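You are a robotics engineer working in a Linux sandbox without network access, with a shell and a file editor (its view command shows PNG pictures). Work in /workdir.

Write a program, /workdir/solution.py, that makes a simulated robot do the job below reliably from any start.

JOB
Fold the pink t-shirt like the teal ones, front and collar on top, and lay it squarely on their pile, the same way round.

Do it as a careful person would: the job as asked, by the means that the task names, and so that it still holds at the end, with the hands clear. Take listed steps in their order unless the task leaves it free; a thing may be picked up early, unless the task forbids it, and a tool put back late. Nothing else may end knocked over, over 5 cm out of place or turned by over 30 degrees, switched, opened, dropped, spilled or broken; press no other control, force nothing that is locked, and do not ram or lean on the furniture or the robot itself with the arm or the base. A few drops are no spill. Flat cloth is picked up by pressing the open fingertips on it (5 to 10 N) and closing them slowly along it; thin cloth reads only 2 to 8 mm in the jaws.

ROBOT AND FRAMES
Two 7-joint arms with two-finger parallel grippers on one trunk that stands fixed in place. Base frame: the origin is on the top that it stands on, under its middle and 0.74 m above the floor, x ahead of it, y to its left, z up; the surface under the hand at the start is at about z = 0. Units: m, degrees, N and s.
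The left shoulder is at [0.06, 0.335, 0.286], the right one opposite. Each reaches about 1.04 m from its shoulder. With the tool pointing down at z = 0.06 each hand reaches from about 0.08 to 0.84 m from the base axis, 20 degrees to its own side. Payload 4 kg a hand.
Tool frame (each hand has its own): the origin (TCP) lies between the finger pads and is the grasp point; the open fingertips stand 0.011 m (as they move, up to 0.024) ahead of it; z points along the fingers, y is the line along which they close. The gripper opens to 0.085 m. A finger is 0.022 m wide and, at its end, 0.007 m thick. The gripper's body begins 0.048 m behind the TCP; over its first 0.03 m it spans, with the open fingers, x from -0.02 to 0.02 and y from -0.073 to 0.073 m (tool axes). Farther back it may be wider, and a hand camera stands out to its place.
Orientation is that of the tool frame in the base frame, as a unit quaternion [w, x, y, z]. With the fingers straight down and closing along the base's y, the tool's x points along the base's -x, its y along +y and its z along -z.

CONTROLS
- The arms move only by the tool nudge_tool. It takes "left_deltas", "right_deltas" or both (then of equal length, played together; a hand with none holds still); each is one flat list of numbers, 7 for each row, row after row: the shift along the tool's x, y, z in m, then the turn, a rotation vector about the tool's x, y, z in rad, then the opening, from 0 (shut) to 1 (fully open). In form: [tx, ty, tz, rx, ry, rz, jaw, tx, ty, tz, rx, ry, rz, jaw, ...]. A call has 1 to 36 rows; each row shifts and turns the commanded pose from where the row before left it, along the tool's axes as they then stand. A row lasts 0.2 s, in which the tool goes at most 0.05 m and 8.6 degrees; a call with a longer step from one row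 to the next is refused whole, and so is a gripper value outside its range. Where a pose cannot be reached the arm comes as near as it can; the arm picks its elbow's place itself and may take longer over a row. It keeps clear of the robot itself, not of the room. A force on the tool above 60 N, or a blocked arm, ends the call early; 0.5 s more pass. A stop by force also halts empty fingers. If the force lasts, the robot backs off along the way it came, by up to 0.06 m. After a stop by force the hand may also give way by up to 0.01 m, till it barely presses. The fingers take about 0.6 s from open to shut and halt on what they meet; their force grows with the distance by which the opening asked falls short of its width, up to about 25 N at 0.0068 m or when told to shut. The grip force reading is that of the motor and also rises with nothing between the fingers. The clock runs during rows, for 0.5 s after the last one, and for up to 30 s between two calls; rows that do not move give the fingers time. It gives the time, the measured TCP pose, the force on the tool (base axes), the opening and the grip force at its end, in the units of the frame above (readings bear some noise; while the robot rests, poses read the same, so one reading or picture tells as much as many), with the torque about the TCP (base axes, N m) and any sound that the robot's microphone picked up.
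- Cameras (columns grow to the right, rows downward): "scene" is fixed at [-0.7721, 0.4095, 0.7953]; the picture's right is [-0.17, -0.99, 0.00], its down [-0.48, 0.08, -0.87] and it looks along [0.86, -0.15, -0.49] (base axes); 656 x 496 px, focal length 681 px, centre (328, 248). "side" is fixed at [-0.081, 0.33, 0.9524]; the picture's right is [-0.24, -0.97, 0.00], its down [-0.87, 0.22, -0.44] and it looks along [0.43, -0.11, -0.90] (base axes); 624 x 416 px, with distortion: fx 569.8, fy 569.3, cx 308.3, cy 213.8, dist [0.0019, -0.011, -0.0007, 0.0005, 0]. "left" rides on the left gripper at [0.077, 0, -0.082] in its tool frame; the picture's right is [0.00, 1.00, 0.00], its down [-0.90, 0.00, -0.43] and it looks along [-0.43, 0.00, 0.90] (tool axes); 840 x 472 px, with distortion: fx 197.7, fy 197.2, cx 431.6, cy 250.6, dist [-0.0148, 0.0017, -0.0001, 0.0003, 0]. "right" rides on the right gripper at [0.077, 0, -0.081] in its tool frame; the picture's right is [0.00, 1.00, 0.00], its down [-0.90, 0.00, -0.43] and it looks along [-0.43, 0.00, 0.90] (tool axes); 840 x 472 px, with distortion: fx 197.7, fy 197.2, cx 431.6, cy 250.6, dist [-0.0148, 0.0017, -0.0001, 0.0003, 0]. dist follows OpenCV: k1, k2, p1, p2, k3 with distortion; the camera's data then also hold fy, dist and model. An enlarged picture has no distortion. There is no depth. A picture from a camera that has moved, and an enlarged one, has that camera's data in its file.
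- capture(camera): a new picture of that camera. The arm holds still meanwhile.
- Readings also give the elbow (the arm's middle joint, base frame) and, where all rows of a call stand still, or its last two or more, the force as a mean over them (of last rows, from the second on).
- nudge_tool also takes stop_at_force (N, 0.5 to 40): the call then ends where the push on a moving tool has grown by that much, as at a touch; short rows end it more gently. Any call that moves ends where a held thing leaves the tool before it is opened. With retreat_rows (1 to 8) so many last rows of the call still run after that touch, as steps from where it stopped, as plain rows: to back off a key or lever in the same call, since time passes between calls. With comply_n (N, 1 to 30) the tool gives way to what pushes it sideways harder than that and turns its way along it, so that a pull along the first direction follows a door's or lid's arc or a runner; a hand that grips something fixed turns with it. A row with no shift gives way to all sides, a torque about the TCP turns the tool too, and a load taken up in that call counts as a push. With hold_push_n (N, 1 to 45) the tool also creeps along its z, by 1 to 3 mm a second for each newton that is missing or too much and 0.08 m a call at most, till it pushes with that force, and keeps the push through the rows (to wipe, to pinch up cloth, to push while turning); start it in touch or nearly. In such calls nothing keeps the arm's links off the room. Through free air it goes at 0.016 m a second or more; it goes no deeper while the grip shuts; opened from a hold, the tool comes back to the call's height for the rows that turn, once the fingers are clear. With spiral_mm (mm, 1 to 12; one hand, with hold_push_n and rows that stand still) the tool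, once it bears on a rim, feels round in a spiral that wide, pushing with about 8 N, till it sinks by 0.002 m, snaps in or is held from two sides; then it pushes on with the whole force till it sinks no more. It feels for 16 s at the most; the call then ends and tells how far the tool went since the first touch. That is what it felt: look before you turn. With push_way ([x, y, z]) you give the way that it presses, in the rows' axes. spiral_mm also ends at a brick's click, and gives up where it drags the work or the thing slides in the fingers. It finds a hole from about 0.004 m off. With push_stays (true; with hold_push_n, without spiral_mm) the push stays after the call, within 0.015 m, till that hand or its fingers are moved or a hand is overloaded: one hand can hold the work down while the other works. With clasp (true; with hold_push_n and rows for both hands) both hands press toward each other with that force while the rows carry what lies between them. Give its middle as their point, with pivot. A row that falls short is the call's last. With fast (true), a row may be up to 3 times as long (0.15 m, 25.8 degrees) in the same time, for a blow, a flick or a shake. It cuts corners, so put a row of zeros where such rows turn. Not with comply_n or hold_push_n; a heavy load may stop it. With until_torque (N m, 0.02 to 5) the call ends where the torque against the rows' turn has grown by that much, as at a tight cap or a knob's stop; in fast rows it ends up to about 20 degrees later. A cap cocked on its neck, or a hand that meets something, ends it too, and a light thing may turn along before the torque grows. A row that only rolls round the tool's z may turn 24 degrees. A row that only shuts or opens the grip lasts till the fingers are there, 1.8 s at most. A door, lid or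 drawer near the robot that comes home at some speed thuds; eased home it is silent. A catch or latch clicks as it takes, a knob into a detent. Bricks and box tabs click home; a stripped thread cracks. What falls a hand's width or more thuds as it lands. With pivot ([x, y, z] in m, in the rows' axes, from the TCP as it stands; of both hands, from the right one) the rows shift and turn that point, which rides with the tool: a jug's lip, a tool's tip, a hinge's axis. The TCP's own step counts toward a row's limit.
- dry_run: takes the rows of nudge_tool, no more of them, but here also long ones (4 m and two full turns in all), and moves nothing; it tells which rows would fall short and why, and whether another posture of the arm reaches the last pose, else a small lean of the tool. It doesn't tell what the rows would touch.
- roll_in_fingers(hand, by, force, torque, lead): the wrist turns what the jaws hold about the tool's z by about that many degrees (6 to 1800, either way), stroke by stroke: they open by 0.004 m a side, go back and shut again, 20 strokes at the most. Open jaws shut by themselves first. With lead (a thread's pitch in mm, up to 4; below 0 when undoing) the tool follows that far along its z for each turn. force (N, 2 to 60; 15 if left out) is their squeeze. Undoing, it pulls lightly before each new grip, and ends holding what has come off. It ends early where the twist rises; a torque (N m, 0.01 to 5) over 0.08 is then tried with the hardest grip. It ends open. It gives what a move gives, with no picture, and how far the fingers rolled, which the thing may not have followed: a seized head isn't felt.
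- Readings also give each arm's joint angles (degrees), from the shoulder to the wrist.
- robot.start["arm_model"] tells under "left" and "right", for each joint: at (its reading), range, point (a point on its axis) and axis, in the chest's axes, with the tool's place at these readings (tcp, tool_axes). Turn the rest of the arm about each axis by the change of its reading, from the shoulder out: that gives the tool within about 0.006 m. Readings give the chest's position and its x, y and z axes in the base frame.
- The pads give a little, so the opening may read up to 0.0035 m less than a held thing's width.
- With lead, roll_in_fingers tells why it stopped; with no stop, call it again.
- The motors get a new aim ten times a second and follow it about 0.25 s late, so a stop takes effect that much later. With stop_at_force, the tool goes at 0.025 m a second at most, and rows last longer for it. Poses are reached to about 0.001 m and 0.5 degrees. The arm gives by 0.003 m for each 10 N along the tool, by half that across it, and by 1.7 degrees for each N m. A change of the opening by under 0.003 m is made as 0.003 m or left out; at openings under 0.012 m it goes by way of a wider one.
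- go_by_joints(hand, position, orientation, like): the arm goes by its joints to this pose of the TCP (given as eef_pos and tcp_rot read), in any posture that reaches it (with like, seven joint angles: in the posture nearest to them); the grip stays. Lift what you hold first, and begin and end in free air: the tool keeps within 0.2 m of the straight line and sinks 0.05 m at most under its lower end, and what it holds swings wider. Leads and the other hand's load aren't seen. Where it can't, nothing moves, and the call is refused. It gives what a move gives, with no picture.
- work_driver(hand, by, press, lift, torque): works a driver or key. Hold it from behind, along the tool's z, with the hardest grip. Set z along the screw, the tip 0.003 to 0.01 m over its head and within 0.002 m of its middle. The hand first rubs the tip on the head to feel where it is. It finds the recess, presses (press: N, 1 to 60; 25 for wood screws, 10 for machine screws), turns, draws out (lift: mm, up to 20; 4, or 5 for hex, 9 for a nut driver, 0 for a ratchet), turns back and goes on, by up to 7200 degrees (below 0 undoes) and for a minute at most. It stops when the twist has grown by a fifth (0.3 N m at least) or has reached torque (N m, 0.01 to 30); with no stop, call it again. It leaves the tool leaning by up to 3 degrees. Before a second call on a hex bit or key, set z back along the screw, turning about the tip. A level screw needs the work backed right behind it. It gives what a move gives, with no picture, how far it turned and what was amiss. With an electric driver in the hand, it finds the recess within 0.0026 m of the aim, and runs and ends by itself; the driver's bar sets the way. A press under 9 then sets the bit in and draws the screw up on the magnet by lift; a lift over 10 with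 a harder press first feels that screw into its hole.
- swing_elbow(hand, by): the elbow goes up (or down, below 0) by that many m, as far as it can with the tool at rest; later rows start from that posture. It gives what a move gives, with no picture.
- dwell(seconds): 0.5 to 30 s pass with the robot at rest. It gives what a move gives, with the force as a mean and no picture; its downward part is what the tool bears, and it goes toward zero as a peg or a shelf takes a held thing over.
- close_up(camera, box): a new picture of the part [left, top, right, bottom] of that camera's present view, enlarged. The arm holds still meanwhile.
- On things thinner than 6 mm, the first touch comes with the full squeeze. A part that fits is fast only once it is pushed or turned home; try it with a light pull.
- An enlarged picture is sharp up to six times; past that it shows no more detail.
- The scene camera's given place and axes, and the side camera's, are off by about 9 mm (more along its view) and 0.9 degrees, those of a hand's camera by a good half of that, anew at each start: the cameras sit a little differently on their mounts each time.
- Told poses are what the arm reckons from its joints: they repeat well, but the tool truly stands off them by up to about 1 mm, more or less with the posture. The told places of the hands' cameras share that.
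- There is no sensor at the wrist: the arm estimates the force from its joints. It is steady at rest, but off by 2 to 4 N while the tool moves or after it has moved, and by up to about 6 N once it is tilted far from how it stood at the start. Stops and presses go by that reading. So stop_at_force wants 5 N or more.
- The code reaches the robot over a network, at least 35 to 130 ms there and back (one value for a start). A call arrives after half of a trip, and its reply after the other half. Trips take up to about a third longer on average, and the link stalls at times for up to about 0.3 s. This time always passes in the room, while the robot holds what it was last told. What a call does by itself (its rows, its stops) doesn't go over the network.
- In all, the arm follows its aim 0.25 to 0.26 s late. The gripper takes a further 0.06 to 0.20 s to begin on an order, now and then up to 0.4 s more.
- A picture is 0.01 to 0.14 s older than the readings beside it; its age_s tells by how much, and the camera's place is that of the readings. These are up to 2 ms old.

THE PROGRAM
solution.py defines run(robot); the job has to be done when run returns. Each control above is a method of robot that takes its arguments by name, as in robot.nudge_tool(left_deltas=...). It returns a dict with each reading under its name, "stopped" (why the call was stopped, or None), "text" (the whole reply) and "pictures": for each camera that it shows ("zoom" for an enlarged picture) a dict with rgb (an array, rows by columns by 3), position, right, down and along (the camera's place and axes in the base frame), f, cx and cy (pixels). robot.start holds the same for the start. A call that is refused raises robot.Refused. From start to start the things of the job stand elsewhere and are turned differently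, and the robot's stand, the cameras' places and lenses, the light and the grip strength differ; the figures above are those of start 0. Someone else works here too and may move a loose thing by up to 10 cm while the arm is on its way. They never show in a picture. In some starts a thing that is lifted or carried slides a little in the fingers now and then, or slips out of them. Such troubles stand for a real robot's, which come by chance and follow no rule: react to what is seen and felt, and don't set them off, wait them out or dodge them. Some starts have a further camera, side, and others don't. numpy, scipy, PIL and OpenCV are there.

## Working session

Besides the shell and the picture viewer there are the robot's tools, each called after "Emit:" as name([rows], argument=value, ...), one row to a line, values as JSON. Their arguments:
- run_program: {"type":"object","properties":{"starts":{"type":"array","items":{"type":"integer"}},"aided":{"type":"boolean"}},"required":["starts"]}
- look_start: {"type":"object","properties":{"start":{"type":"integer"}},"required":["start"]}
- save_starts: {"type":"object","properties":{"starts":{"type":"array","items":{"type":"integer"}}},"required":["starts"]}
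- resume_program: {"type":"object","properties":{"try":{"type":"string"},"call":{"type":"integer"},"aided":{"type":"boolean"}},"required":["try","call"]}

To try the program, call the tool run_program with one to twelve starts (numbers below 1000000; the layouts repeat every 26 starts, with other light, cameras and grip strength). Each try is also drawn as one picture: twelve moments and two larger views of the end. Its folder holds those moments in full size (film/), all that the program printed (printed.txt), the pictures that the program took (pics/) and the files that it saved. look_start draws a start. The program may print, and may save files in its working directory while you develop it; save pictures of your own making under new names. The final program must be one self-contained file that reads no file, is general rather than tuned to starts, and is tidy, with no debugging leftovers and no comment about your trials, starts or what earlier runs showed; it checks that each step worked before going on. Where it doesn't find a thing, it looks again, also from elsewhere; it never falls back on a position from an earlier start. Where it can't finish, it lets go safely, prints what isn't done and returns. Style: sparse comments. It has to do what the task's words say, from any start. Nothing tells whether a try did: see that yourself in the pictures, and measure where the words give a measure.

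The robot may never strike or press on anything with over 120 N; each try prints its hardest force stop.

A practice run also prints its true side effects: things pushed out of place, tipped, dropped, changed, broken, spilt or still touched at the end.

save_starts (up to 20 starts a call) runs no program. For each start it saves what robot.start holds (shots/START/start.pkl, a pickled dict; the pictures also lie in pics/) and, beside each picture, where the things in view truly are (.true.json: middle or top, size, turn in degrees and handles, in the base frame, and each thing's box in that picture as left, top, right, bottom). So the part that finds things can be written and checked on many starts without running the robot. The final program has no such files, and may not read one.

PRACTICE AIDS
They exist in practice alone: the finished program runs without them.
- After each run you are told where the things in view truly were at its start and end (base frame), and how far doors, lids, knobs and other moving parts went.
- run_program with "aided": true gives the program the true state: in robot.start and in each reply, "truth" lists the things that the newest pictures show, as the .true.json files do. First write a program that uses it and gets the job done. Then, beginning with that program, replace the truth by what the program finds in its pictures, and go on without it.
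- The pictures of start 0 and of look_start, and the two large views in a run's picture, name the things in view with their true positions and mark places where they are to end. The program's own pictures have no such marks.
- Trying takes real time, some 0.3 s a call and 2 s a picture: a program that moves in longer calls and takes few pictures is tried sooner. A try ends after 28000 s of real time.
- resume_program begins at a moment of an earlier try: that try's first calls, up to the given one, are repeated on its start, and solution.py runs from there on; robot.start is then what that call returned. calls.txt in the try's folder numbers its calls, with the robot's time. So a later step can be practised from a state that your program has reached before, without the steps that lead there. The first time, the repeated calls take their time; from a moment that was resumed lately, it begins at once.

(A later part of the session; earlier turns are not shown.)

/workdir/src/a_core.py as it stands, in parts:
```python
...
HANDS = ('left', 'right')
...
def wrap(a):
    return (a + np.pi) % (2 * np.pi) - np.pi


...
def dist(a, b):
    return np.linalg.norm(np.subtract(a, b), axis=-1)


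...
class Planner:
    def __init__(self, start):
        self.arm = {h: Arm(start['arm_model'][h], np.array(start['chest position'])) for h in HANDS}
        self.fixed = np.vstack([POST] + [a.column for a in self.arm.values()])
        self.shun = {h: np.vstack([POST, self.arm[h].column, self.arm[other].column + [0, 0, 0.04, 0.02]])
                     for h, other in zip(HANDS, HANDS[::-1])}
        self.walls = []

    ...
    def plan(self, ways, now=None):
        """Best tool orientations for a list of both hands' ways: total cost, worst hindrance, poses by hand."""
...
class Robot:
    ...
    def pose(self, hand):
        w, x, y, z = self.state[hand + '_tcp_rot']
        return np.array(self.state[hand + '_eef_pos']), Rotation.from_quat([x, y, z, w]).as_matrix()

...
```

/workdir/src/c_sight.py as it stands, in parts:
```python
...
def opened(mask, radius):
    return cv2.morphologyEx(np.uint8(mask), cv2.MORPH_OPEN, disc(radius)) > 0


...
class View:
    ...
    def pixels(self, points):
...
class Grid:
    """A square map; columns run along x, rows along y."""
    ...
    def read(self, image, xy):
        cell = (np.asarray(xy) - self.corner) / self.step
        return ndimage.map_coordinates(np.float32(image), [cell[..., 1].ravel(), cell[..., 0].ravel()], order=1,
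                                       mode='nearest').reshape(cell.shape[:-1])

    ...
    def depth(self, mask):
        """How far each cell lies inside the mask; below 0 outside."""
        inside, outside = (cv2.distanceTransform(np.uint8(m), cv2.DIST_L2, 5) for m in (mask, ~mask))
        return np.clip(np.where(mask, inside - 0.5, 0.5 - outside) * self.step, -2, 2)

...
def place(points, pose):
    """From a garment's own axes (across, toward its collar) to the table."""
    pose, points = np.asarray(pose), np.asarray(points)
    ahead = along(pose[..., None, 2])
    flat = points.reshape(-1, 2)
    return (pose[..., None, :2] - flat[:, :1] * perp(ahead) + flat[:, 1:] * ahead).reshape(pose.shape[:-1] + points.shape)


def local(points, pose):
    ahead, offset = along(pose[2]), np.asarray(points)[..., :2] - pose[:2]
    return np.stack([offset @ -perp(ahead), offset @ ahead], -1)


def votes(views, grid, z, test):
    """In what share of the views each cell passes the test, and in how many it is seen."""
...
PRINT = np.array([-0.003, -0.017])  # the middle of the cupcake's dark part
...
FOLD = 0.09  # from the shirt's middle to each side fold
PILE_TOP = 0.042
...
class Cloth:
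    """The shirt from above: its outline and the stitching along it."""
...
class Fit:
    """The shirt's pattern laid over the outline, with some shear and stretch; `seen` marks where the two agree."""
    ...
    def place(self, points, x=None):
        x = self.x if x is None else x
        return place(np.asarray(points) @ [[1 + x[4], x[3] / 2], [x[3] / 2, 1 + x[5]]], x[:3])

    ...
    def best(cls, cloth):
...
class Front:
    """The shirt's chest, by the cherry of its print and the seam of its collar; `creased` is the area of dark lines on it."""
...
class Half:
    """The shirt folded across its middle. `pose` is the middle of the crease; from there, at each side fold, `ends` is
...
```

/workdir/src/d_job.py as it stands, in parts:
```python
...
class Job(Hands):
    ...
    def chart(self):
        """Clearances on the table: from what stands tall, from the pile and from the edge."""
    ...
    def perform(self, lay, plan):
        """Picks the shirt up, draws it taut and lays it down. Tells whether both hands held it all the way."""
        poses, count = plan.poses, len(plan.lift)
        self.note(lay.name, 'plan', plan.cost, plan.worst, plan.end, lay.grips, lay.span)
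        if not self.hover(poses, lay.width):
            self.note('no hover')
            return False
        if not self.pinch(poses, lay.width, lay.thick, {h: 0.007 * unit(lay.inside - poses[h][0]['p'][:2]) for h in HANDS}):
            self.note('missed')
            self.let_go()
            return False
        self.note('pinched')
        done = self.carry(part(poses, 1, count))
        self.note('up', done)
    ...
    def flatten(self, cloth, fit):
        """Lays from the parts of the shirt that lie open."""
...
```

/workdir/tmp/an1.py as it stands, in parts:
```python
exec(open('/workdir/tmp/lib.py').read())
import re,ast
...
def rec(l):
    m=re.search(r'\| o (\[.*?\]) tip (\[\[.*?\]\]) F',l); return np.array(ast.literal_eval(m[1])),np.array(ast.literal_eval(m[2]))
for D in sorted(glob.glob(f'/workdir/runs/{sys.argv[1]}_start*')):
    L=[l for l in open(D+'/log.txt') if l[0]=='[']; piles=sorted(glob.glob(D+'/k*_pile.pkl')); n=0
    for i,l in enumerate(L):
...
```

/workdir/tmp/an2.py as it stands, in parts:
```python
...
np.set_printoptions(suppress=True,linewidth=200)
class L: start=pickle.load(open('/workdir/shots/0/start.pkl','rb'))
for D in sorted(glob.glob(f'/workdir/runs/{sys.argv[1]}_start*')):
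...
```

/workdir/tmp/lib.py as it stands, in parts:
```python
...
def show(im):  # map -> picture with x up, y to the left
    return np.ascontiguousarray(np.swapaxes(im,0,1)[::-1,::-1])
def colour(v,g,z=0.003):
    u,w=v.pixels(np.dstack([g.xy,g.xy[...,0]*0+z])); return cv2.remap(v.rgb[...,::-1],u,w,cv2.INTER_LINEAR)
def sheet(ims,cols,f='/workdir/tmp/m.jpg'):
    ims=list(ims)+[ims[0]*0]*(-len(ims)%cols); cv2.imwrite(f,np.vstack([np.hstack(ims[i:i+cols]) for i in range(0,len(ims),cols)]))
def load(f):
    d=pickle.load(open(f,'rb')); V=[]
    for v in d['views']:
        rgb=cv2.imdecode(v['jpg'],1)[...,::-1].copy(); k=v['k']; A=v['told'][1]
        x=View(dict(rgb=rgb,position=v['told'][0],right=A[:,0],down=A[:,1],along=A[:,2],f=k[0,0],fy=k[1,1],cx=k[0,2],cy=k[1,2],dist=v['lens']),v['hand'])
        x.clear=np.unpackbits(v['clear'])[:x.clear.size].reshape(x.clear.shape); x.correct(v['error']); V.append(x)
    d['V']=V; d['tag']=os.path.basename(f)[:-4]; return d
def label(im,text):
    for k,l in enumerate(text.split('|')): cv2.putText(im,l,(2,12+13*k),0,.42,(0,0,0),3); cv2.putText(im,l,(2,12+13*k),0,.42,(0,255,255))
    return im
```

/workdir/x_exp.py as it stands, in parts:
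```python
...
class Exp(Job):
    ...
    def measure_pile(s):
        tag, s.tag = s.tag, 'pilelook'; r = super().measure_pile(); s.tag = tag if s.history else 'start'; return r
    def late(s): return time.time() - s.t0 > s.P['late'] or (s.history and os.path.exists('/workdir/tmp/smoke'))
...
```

View /workdir/tmp/m.jpg

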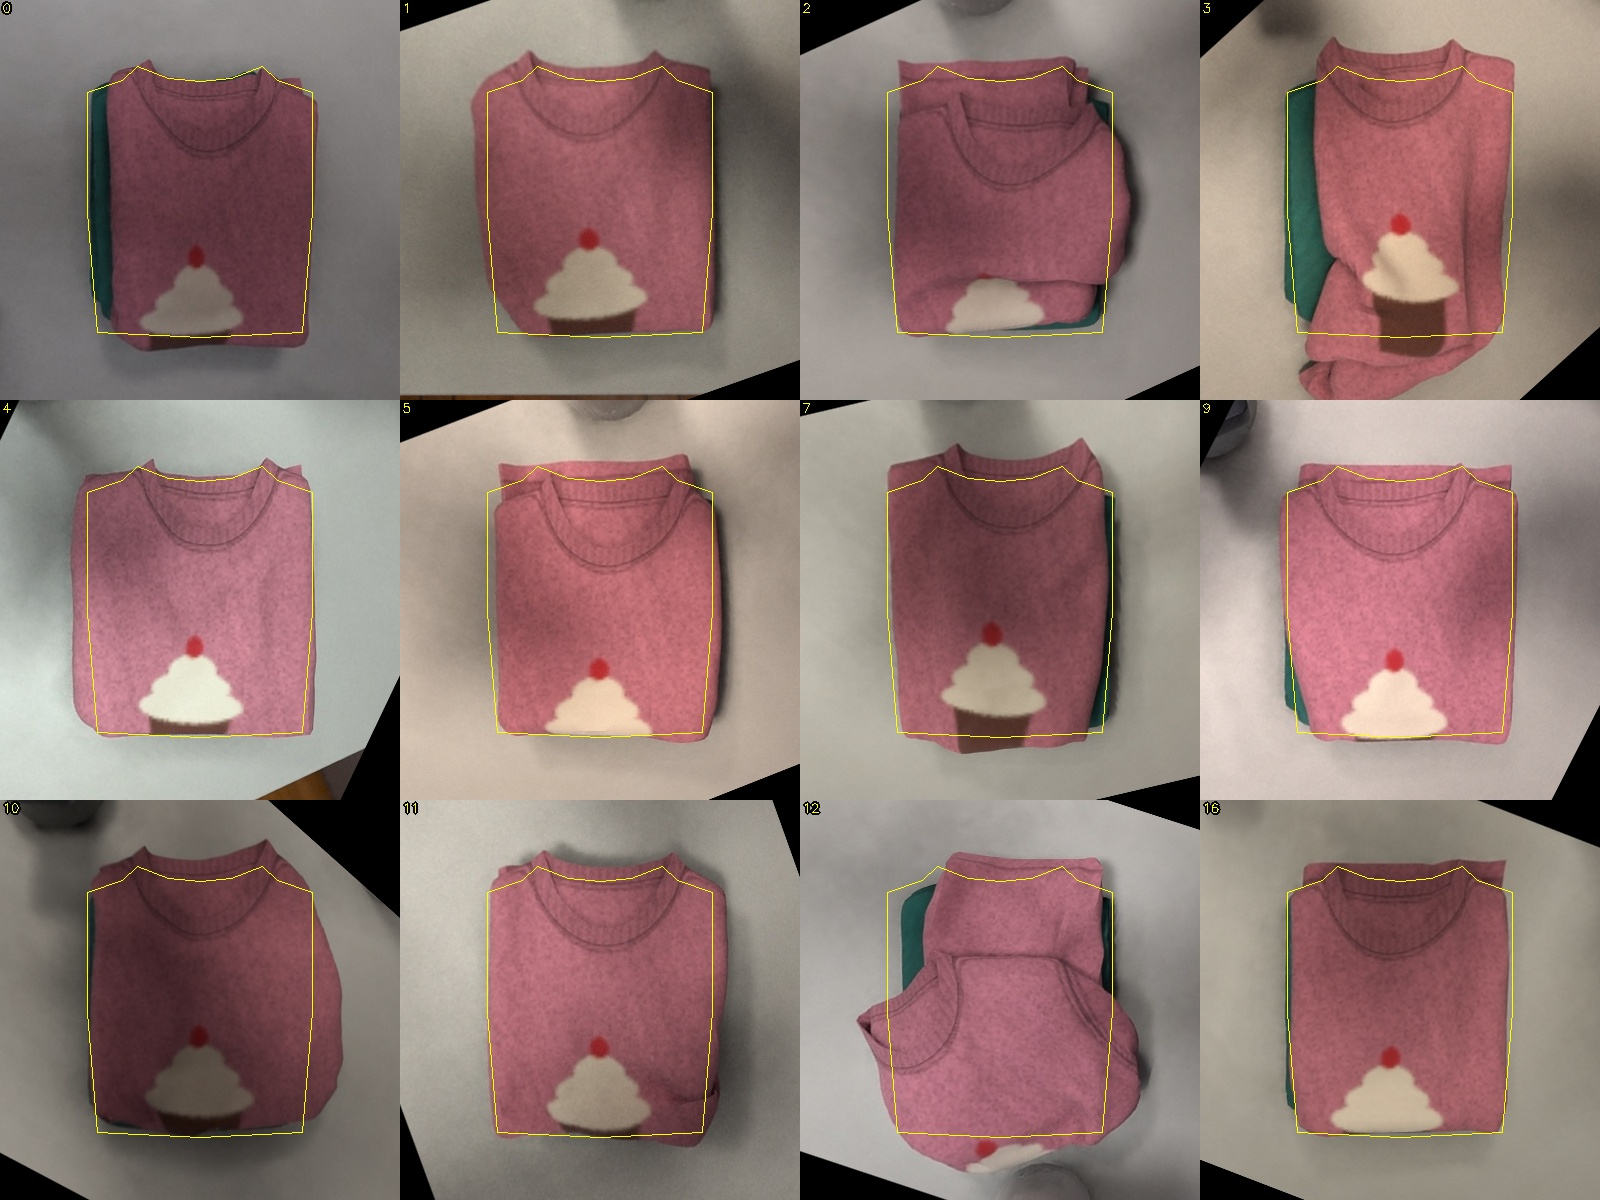

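```bash
cd /workdir; cat > tmp/an3.py <<'E'
exec(open('/workdir/tmp/lib.py').read())
import re,ast
np.set_printoptions(suppress=True,linewidth=200)
def rec(l):
    m=re.search(r'\| o (\[.*?\]) tip (\[\[.*?\]\]) F',l); return np.array(ast.literal_eval(m[1])),np.array(ast.literal_eval(m[2]))
ims=[]
for D in sorted(glob.glob(f'/workdir/runs/{sys.argv[1]}_start*')):
    L=[l for l in open(D+'/log.txt') if l[0]=='[']; K=sorted(glob.glob(D+'/k*.pkl')); halves=[f for f in K if 'half' in f]; n=0
    for i,l in enumerate(L):
        if ' half plan ' not in l or n>=len(halves): continue
        f=halves[n]; n+=1
        if 'no hover' in ''.join(L[i:i+6]): continue
        nx=lambda w:next(x for x in L[i:] if x.split()[1]==w)
        prev=[x for x in K[:K.index(f)] if 'pilelook' not in x][-1]
        d=load(prev); c=Cloth(d['V'],d['spot'],d['edges']); fr=Front(c)
        if Half(c,fr).found: continue
        fit=Fit.best(c); o,t=rec(nx('pinched')); e=load(f); c2=Cloth(e['V'],e['spot'],e['edges']); h=Half(c2,Front(c2))
        if not h.found: print(D,'nohalf'); continue
        g=local(t,fit.pose); k=np.argsort(-g[:,0]); g=g[k]-[0,local(c.print.mean(0),fit.pose)[1]-PRINT[1]]
        gf=local(t,fr.pose)[k] if fr.found else np.zeros((2,2))
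        sh=np.array([h.shoulders[1],h.shoulders[-1]]); en=np.array([h.ends[1],h.ends[-1]])
        print(D[-3:],os.path.basename(prev)[:3],'by cup',g.round(3).ravel(),'by front',gf.round(3).ravel(),'o',o[k],'sh',sh.round(3),'mean',sh.mean().round(4),'sum',(sh.mean()+gf[:,1].mean()).round(4),'hem',en.round(3),'skew',round(h.skew,3),'turn f-fit',round(wrap(fr.pose[2]-fit.pose[2]),3) if fr.found else None,'x',fit.x[3:].round(3))
        R=0.27; l=np.dstack(np.meshgrid(np.linspace(-R,R,380),np.linspace(R,-R,380))); xy=place(l,fit.pose)
        v=min(d['V'],key=lambda v:dist(v.eye[:2],fit.pose[:2])); u,w=v.pixels(np.dstack([xy,xy[...,0]*0+0.004])); im=cv2.remap(v.rgb[...,::-1].copy(),u,w,1)
        for p in local(t,fit.pose): p=((p*[1,-1]+R)*190/R).astype(int); cv2.rectangle(im,tuple(p-[8,12]),tuple(p+[8,12]),(0,255,0),1)
        ims.append(label(im,f'{D[-3:]} {sh.round(3)}'))
sheet(ims,5)
E
python3 tmp/an3.py 015
```

```text
104 k05 by cup [ 0.138  0.003 -0.143  0.002] by front [ 0.136  0.004 -0.145 -0.002] o [3.2 2.9] sh [0.189 0.185] mean 0.1869 sum 0.1883 hem [0.217 0.22 ] skew 0.025 turn f-fit -0.016 x [ 0.024 -0.018 -0.065]
104 k08 by cup [ 0.135 -0.001 -0.142 -0.003] by front [ 0.129 -0.006 -0.148  0.001] o [3.2 4. ] sh [0.193 0.189] mean 0.1908 sum 0.188 hem [0.215 0.218] skew 0.023 turn f-fit 0.034 x [ 0.032 -0.027 -0.065]
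107 k05 by cup [ 0.143 -0.002 -0.152  0.002] by front [ 0.143 -0.009 -0.152  0.003] o [3.7 4.1] sh [0.197 0.186] mean 0.1917 sum 0.1884 hem [0.209 0.215] skew 0.062 turn f-fit 0.027 x [-0.008  0.007 -0.01 ]
110 k05 by cup [ 0.149  0.002 -0.145  0.002] by front [ 0.141 -0.003 -0.153 -0.   ] o [3.1 4.7] sh [0.198 0.194] mean 0.196 sum 0.1945 hem [0.211 0.211] skew 0.018 turn f-fit 0.006 x [ 0.   -0.   -0.01]
112 k06 by cup [ 0.147  0.001 -0.154  0.002] by front [ 0.144 -0.006 -0.157  0.004] o [3.7 2.2] sh [0.202 0.197] mean 0.1994 sum 0.1982 hem [0.208 0.208] skew 0.027 turn f-fit 0.033 x [-0.009  0.009 -0.015]
116 k05 by cup [ 0.147  0.002 -0.147  0.005] by front [ 0.146  0.    -0.148 -0.001] o [2.8 3.2] sh [0.196 0.196] mean 0.1957 sum 0.1955 hem [0.205 0.205] skew 0.001 turn f-fit -0.013 x [-0.005  0.011 -0.019]
117 k05 by cup [ 0.145  0.008 -0.149 -0.004] by front [ 0.141  0.004 -0.153 -0.008] o [5.3 4.4] sh [0.192 0.2  ] mean 0.1958 sum 0.1935 hem [0.217 0.21 ] skew -0.045 turn f-fit -0.002 x [ 0.006  0.01  -0.019]
119 k05 by cup [ 0.147  0.008 -0.153 -0.008] by front [ 0.146  0.002 -0.154 -0.009] o [3.6 7.1] sh [0.189 0.197] mean 0.1931 sum 0.1895 hem [0.211 0.207] skew -0.042 turn f-fit 0.021 x [ 0.046  0.003 -0.011]
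122 k05 by cup [ 0.141  0.006 -0.146  0.002] by front [ 0.135  0.    -0.152  0.002] o [3.2 2.8] sh [0.19  0.186] mean 0.1884 sum 0.1896 hem [0.218 0.223] skew 0.022 turn f-fit 0.02 x [ 0.039 -0.002 -0.061]
122 k17 by cup [ 0.146  0.006 -0.143 -0.004] by front [ 0.152  0.005 -0.138 -0.009] o [3.2 3.2] sh [0.2   0.204] mean 0.2017 sum 0.1999 hem [0.209 0.21 ] skew -0.024 turn f-fit -0.012 x [ 0.016 -0.004 -0.005]
124 k09 by cup [ 0.14   0.003 -0.143 -0.001] by front [ 0.142  0.004 -0.141  0.002] o [3.2 3.2] sh [0.192 0.194] mean 0.1932 sum 0.1964 hem [0.211 0.209] skew -0.009 turn f-fit 0.006 x [ 0.019 -0.013 -0.002]
125 k05 by cup [ 0.146  0.003 -0.147  0.002] by front [ 0.147  0.002 -0.147 -0.002] o [3.2 4.4] sh [0.197 0.197] mean 0.197 sum 0.1969 hem [0.205 0.211] skew 0.0 turn f-fit -0.013 x [ 0.016  0.003 -0.019]
126 k05 by cup [ 0.15   0.002 -0.148 -0.   ] by front [ 0.148  0.001 -0.15  -0.004] o [3.3 3.3] sh [0.195 0.194] mean 0.1948 sum 0.1935 hem [0.211 0.214] skew 0.005 turn f-fit -0.008 x [0.01  0.007 0.002]
126 k10 by cup [ 0.145 -0.001 -0.144 -0.004] by front [ 0.14  -0.003 -0.148 -0.003] o [3.6 5.9] sh [0.195 0.19 ] mean 0.1927 sum 0.1895 hem [0.212 0.221] skew 0.029 turn f-fit 0.008 x [ 0.009 -0.    -0.046]
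126 k20 by cup [ 0.142  0.003 -0.143 -0.001] by front [ 0.138  0.    -0.147 -0.002] o [2.6 3.3] sh [0.192 0.193] mean 0.1928 sum 0.1915 hem [0.216 0.217] skew -0.008 turn f-fit 0.005 x [ 0.026 -0.007 -0.088]
129 k05 by cup [ 0.147  0.001 -0.147  0.001] by front [ 0.145 -0.001 -0.149 -0.001] o [2.4 5.6] sh [0.195 0.195] mean 0.1954 sum 0.1945 hem [0.207 0.209] skew 0.001 turn f-fit -0.001 x [0.022 0.006 0.014]
```

View /workdir/tmp/m.jpg

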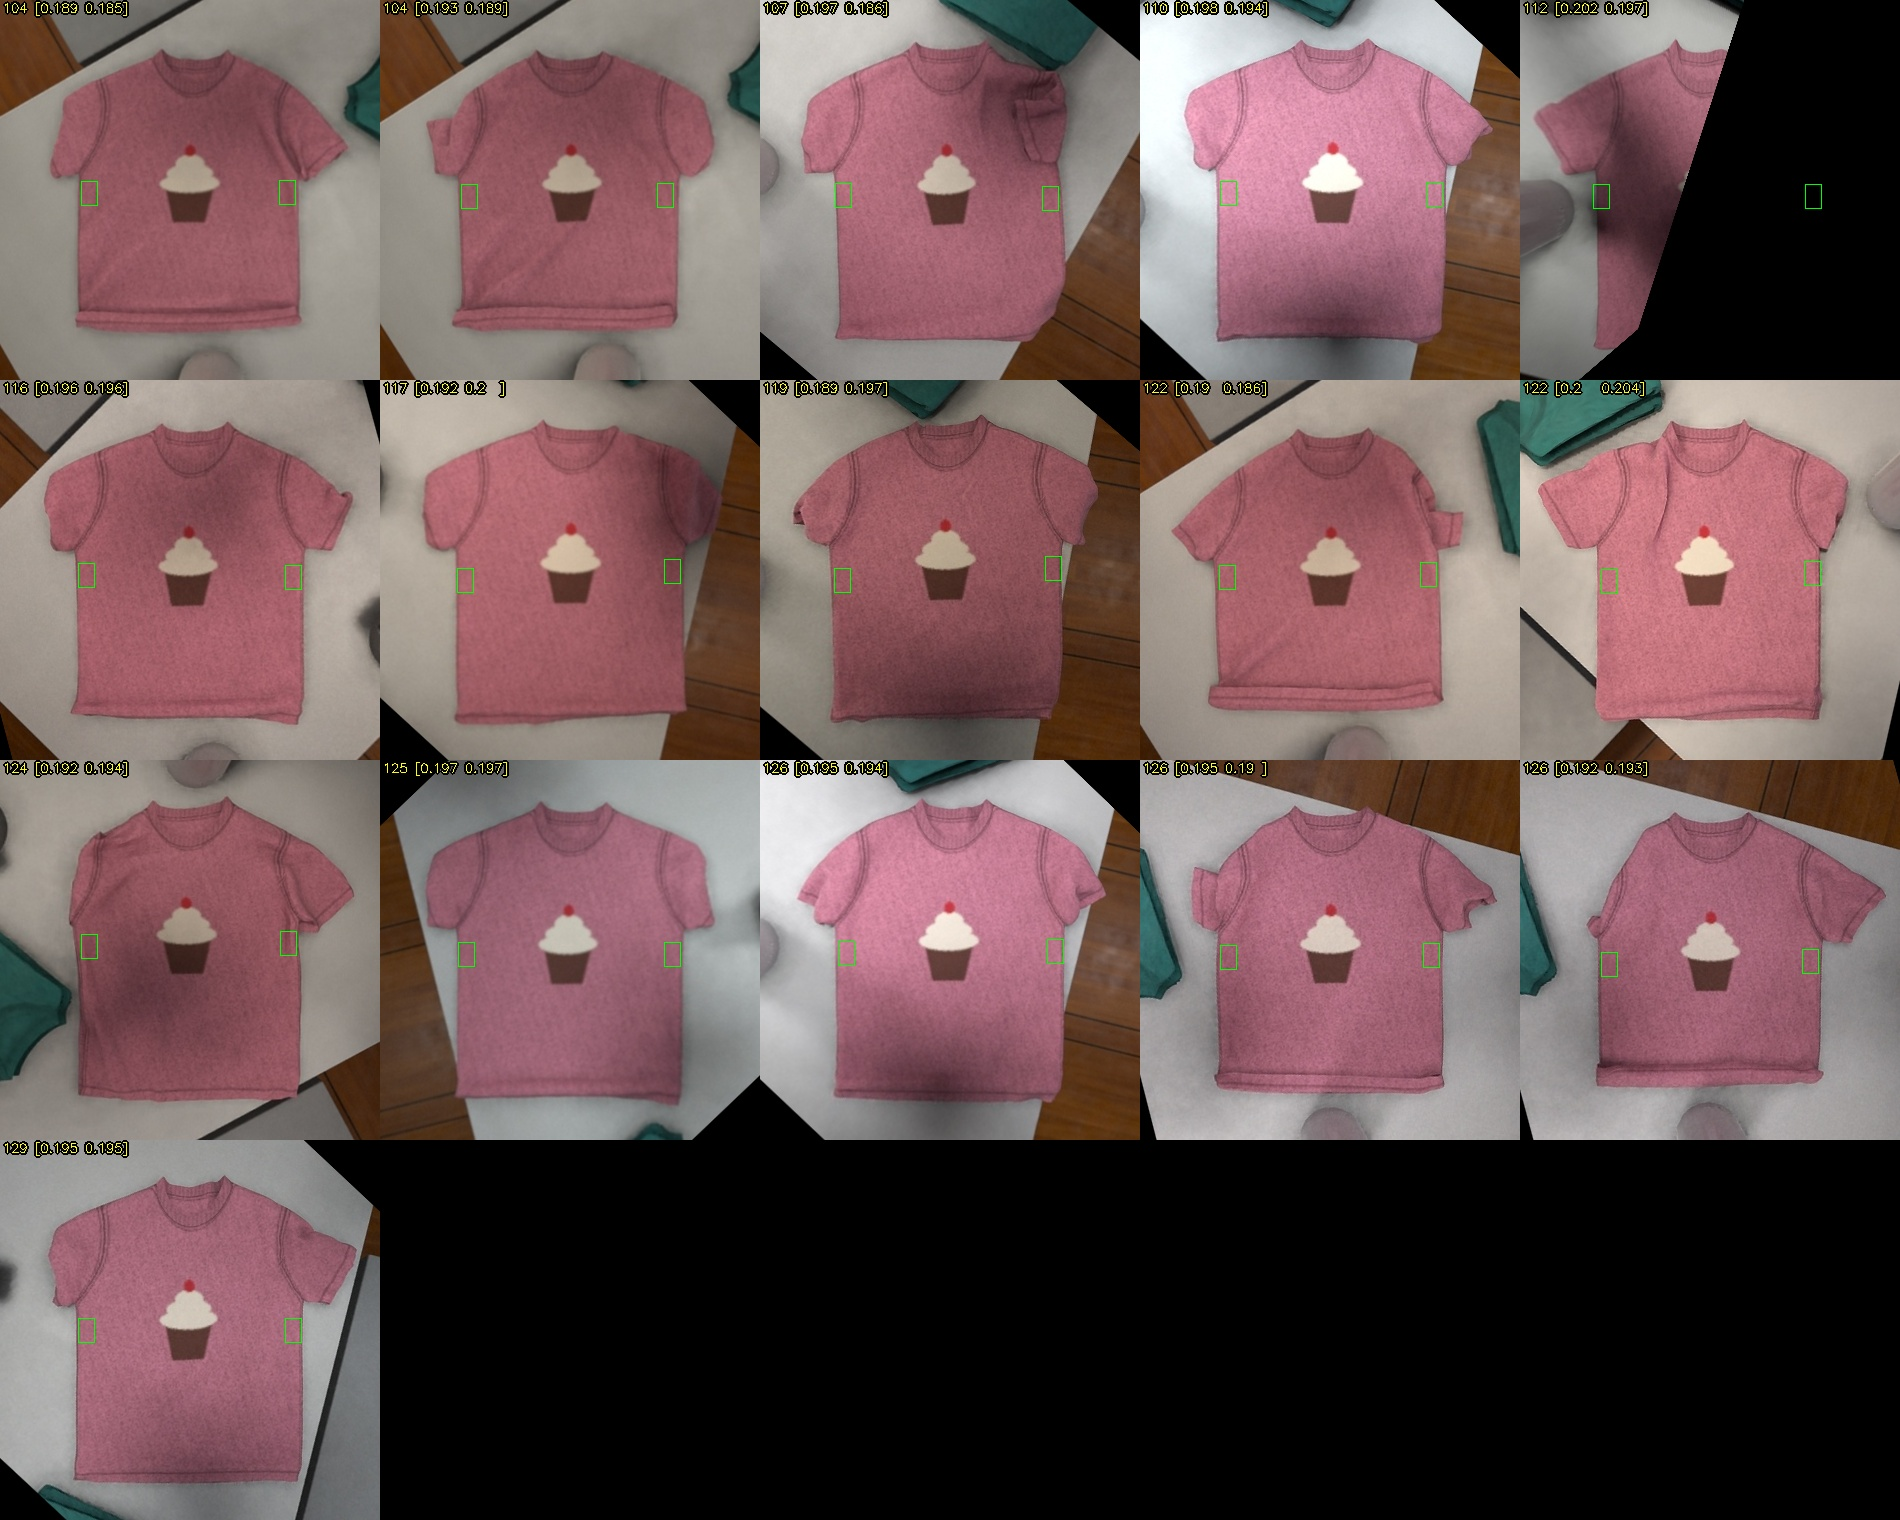

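```bash
cd /workdir; python3 - <<'E'
exec(open('/workdir/tmp/lib.py').read())
np.set_printoptions(suppress=True,linewidth=200)
class L: start=pickle.load(open('/workdir/shots/20/start.pkl','rb'))
d=load('runs/015_start124/k04_ends.pkl'); c=Cloth(d['V'],d['spot'],d['edges']); j=Job(L); j.edges,j.pile=d['edges'],d['pile']; j.planner.walls=[min(d['edges'],key=lambda e:e[0][1])]; j.chart()
lay=next(j.flatten(c,Fit.best(c))); p=j.plan(lay); print(lay.grips,d['pile'],local(lay.grips,d['pile']))
for h in HANDS: x=p.poses[h][0]; print(h,x['p'].round(3),x['r'].round(2).tolist(),np.degrees(x['q']).round(),np.degrees(x['twist']))
ims=[]
g=Grid((0.3,0.05),0.15,0.0007)
for v in d['V']:
    im=colour(v,g).copy(); q=np.int32((lay.grips[0]-g.corner)/g.step); q2=np.int32((lay.grips[1]-g.corner)/g.step); cv2.circle(im,tuple(map(int,q)),20,(0,255,0)); cv2.circle(im,tuple(map(int,q2)),20,(0,255,0)); ims.append(cv2.resize(show(im),(460,460)))
for f in ['104/k09','122/k06','124/k10','126/k13','117/k06','119/k06','116/k06','125/k06','112/k07','129/k06']:
    d=load(f'runs/015_start{f}_half.pkl'); c=Cloth(d['V'],d['spot'],d['edges']); h=Half(c,Front(c)); pose=np.r_[place([0,0.105],h.pose),h.pose[2]]; R=0.17
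    l=np.dstack(np.meshgrid(np.linspace(-R,R,460),np.linspace(R,-R,460))); xy=place(l,pose)
    v=min(d['V'],key=lambda v:dist(v.eye[:2],pose[:2])); u,w=v.pixels(np.dstack([xy,xy[...,0]*0+0.008])); im=cv2.remap(v.rgb[...,::-1].copy(),u,w,1)
    for s in (1,-1):
        for y in (h.shoulders[s],h.ends[s],0): q=np.int32((np.array([s*FOLD,0.105-y])+R)*230/R); cv2.circle(im,tuple(map(int,q)),2,(0,255,0),-1)
    ims.append(label(im,f))
sheet(ims,4)
E
sed -n 20,45p runs/015_start124/calls.txt | tr '\n' ';'; ls runs/015_start124/film
```

```text
[[0.48959954 0.25565419]
 [0.30359954 0.05365419]] [ 0.21745328 -0.0983795   0.36315837] [[-0.23426938  0.38015957]
 [-0.11151639  0.13453445]]
left [0.49  0.256 0.022] [[-0.68, -0.74, -0.0], [-0.74, 0.68, 0.0], [0.0, 0.0, -1.0]] [-10.  41. 108.   0.  30. 123.] 0.0
right [0.304 0.054 0.064] [[0.68, 0.74, 0.0], [0.74, -0.68, -0.0], [0.0, 0.0, -1.0]] [ 58.  38. 103.  -0.  39.  10.] 180.0
20 64.6 s nudge_tool;21 67.3 s nudge_tool;22 70.8 s nudge_tool;23 72.2 s go_by_joints;24 72.3 s close_up;25 72.5 s close_up;26 79.3 s nudge_tool;27 80.8 s go_by_joints;28 82.0 s nudge_tool;29 84.4 s nudge_tool;30 85.8 s nudge_tool;31 86.7 s nudge_tool;32 89.3 s nudge_tool;33 90.5 s nudge_tool;34 91.3 s nudge_tool;35 93.9 s nudge_tool;36 97.0 s nudge_tool;37 99.6 s nudge_tool;38 99.7 s close_up;39 99.8 s close_up;40 105.4 s nudge_tool;41 106.7 s nudge_tool;42 113.9 s nudge_tool;43 115.1 s nudge_tool;44 115.9 s nudge_tool;45 118.3 s nudge_tool;00_0s.png
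01_22s.png
02_51s.png
03_71s.png
04_90s.png
05_114s.png
06_149s.png
07_175s.png
08_209s.png
09_258s.png
10_301s.png
11_341s.png
```

View /workdir/tmp/m.jpg

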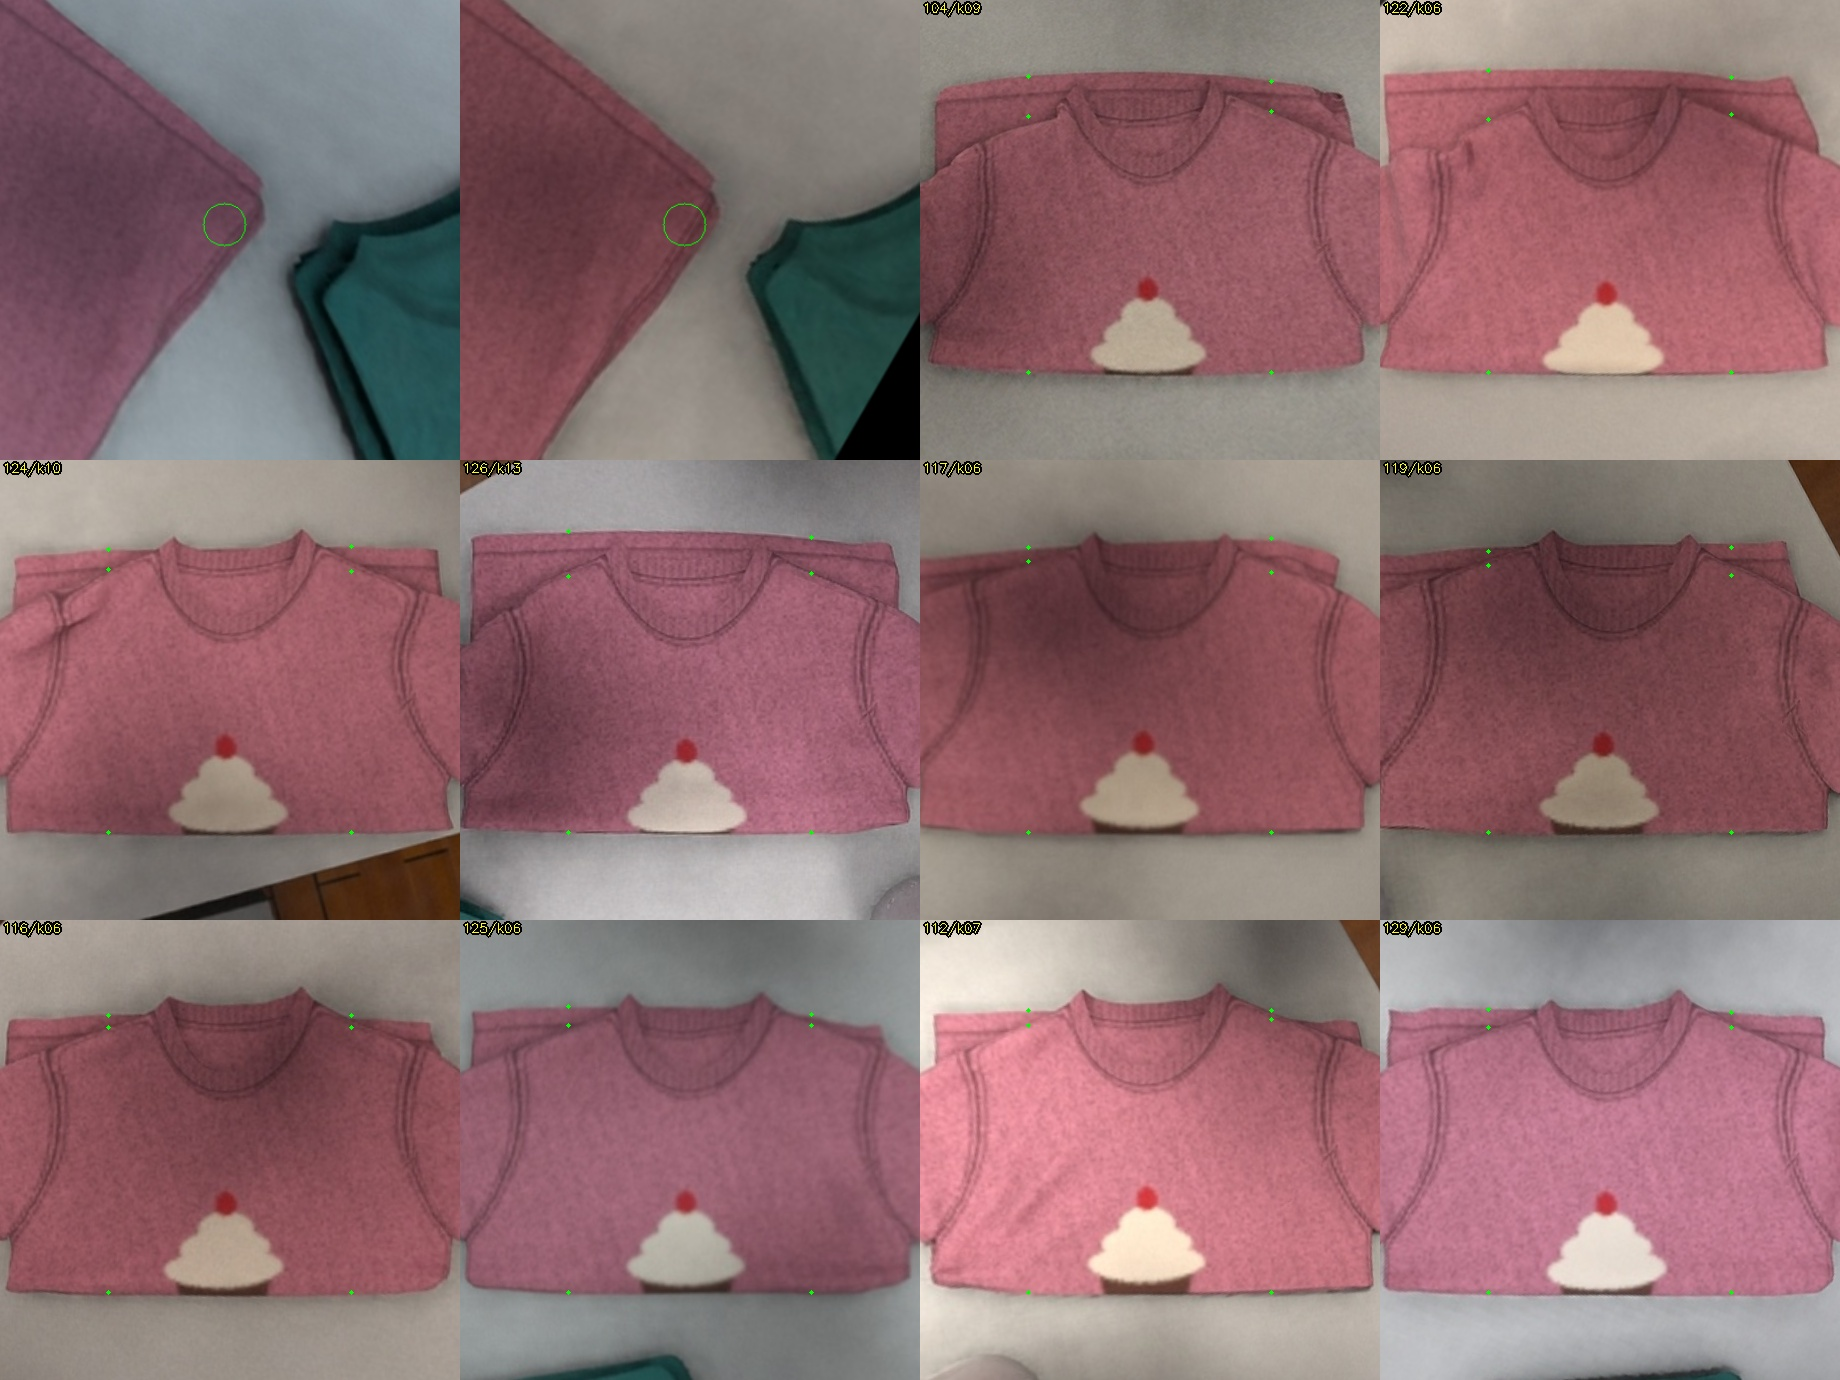

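```bash
cd /workdir; python3 - <<'E'
import re
s=open('tmp/an3.py').read()
s=s[:s.index("        print(D[-3:],os.path")]+'''        cl=local(c.cells,fit.pose); gy=local(t,fit.pose)[:,1].mean(); top=np.mean([cl[np.abs(cl[:,0]-u)<0.002,1].max() for u in np.arange(-0.07,0.071,0.004)])
        OUT.append([sh.mean()+g[:,1].mean(),sh.mean()+gf[:,1].mean(),sh.mean()+gy-top+0.2,sh.mean()+gy,fit.x[5]]); print(D[-3:],np.round(OUT[-1],4))
print(np.mean(OUT,0).round(4),np.std(OUT,0).round(4)); O=np.array(OUT); print(np.corrcoef(O.T).round(2))
'''
OUT=[]; import sys; sys.argv=['','015']; exec(s)
import pickle; st=pickle.load(open('shots/0/start.pkl','rb')); print(st['arm_model']['left']['range'],st['arm_model']['left']['axis'], st['arm_model']['left']['point'])
for f in sorted(glob.glob('runs/015_start*/k*_pile.pkl')):
    d=load(f); c=Cloth(d['V'],d['spot'],d['edges'],PILE_TOP+0.012); teal=opened(votes(c.views,c.grid,PILE_TOP-0.006,is_teal)[0]>0.9,1); dep=-c.grid.depth(c.mask)[teal]
    print(f[-16:],teal.sum(),np.sort(dep)[::-1][[0,20,50]].round(3) if teal.sum()>50 else '')
E
```

```text
104 [ 0.1892  0.1883  0.1939  0.1823 -0.0649]
104 [ 0.1887  0.188   0.194   0.1822 -0.0648]
107 [ 0.1915  0.1884  0.1807  0.1821 -0.0101]
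110 [ 0.198   0.1945  0.1894  0.1902 -0.0104]
112 [ 0.2009  0.1982  0.1906  0.1898 -0.0152]
116 [ 0.1996  0.1955  0.1882  0.1868 -0.0188]
117 [ 0.1977  0.1935  0.1896  0.1874 -0.0194]
119 [ 0.193   0.1895  0.1873  0.1869 -0.0106]
122 [ 0.1924  0.1896  0.1892  0.1799 -0.0609]
122 [ 0.2028  0.1999  0.1895  0.1914 -0.0051]
124 [ 0.1943  0.1964  0.1968  0.1998 -0.0017]
125 [ 0.1995  0.1969  0.192   0.1908 -0.0186]
126 [0.1957 0.1935 0.1881 0.1908 0.0017]
126 [ 0.1904  0.1895  0.1897  0.183  -0.0461]
126 [ 0.1934  0.1915  0.1897  0.1743 -0.0884]
129 [0.1964 0.1945 0.1883 0.1941 0.0143]
[ 0.1952  0.193   0.1898  0.187  -0.0262] [0.0042 0.0037 0.0034 0.006  0.0284]
[[ 1.    0.93 -0.07  0.54  0.58]
 [ 0.93  1.    0.19  0.69  0.57]
 [-0.07  0.19  1.    0.28 -0.27]
 [ 0.54  0.69  0.28  1.    0.85]
 [ 0.58  0.57 -0.27  0.85  1.  ]]
[[-175.0, 175.0], [-126.0, 126.0], [-175.0, 175.0], [2.0, 145.0], [-175.0, 175.0], [-117.0, 117.0], [-175.0, 175.0]] [[0.0, 0.0, -1.0], [-0.0678, 0.9977, 0.0], [0.2518, 0.0171, 0.9676], [-0.6013, 0.7862, 0.1425], [0.7892, 0.6122, -0.0475], [-0.6129, 0.7901, 0.0001], [0.0001, 0.0002, -1.0]] [[0.06, 0.33, -0.1283], [0.0596, 0.3354, 0.0], [0.1122, 0.3453, 0.2036], [0.169, 0.3439, 0.4063], [0.3373, 0.4665, 0.3955], [0.421, 0.5312, 0.3904], [0.4211, 0.5311, 0.223]]
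104/k11_pile.pkl 0 
107/k08_pile.pkl 0 
110/k08_pile.pkl 0 
112/k09_pile.pkl 0 
116/k08_pile.pkl 0 
117/k08_pile.pkl 0 
119/k08_pile.pkl 0 
122/k08_pile.pkl 0 
122/k20_pile.pkl 0 
124/k12_pile.pkl 0 
125/k08_pile.pkl 0 
126/k15_pile.pkl 35 
129/k08_pile.pkl 0 
```

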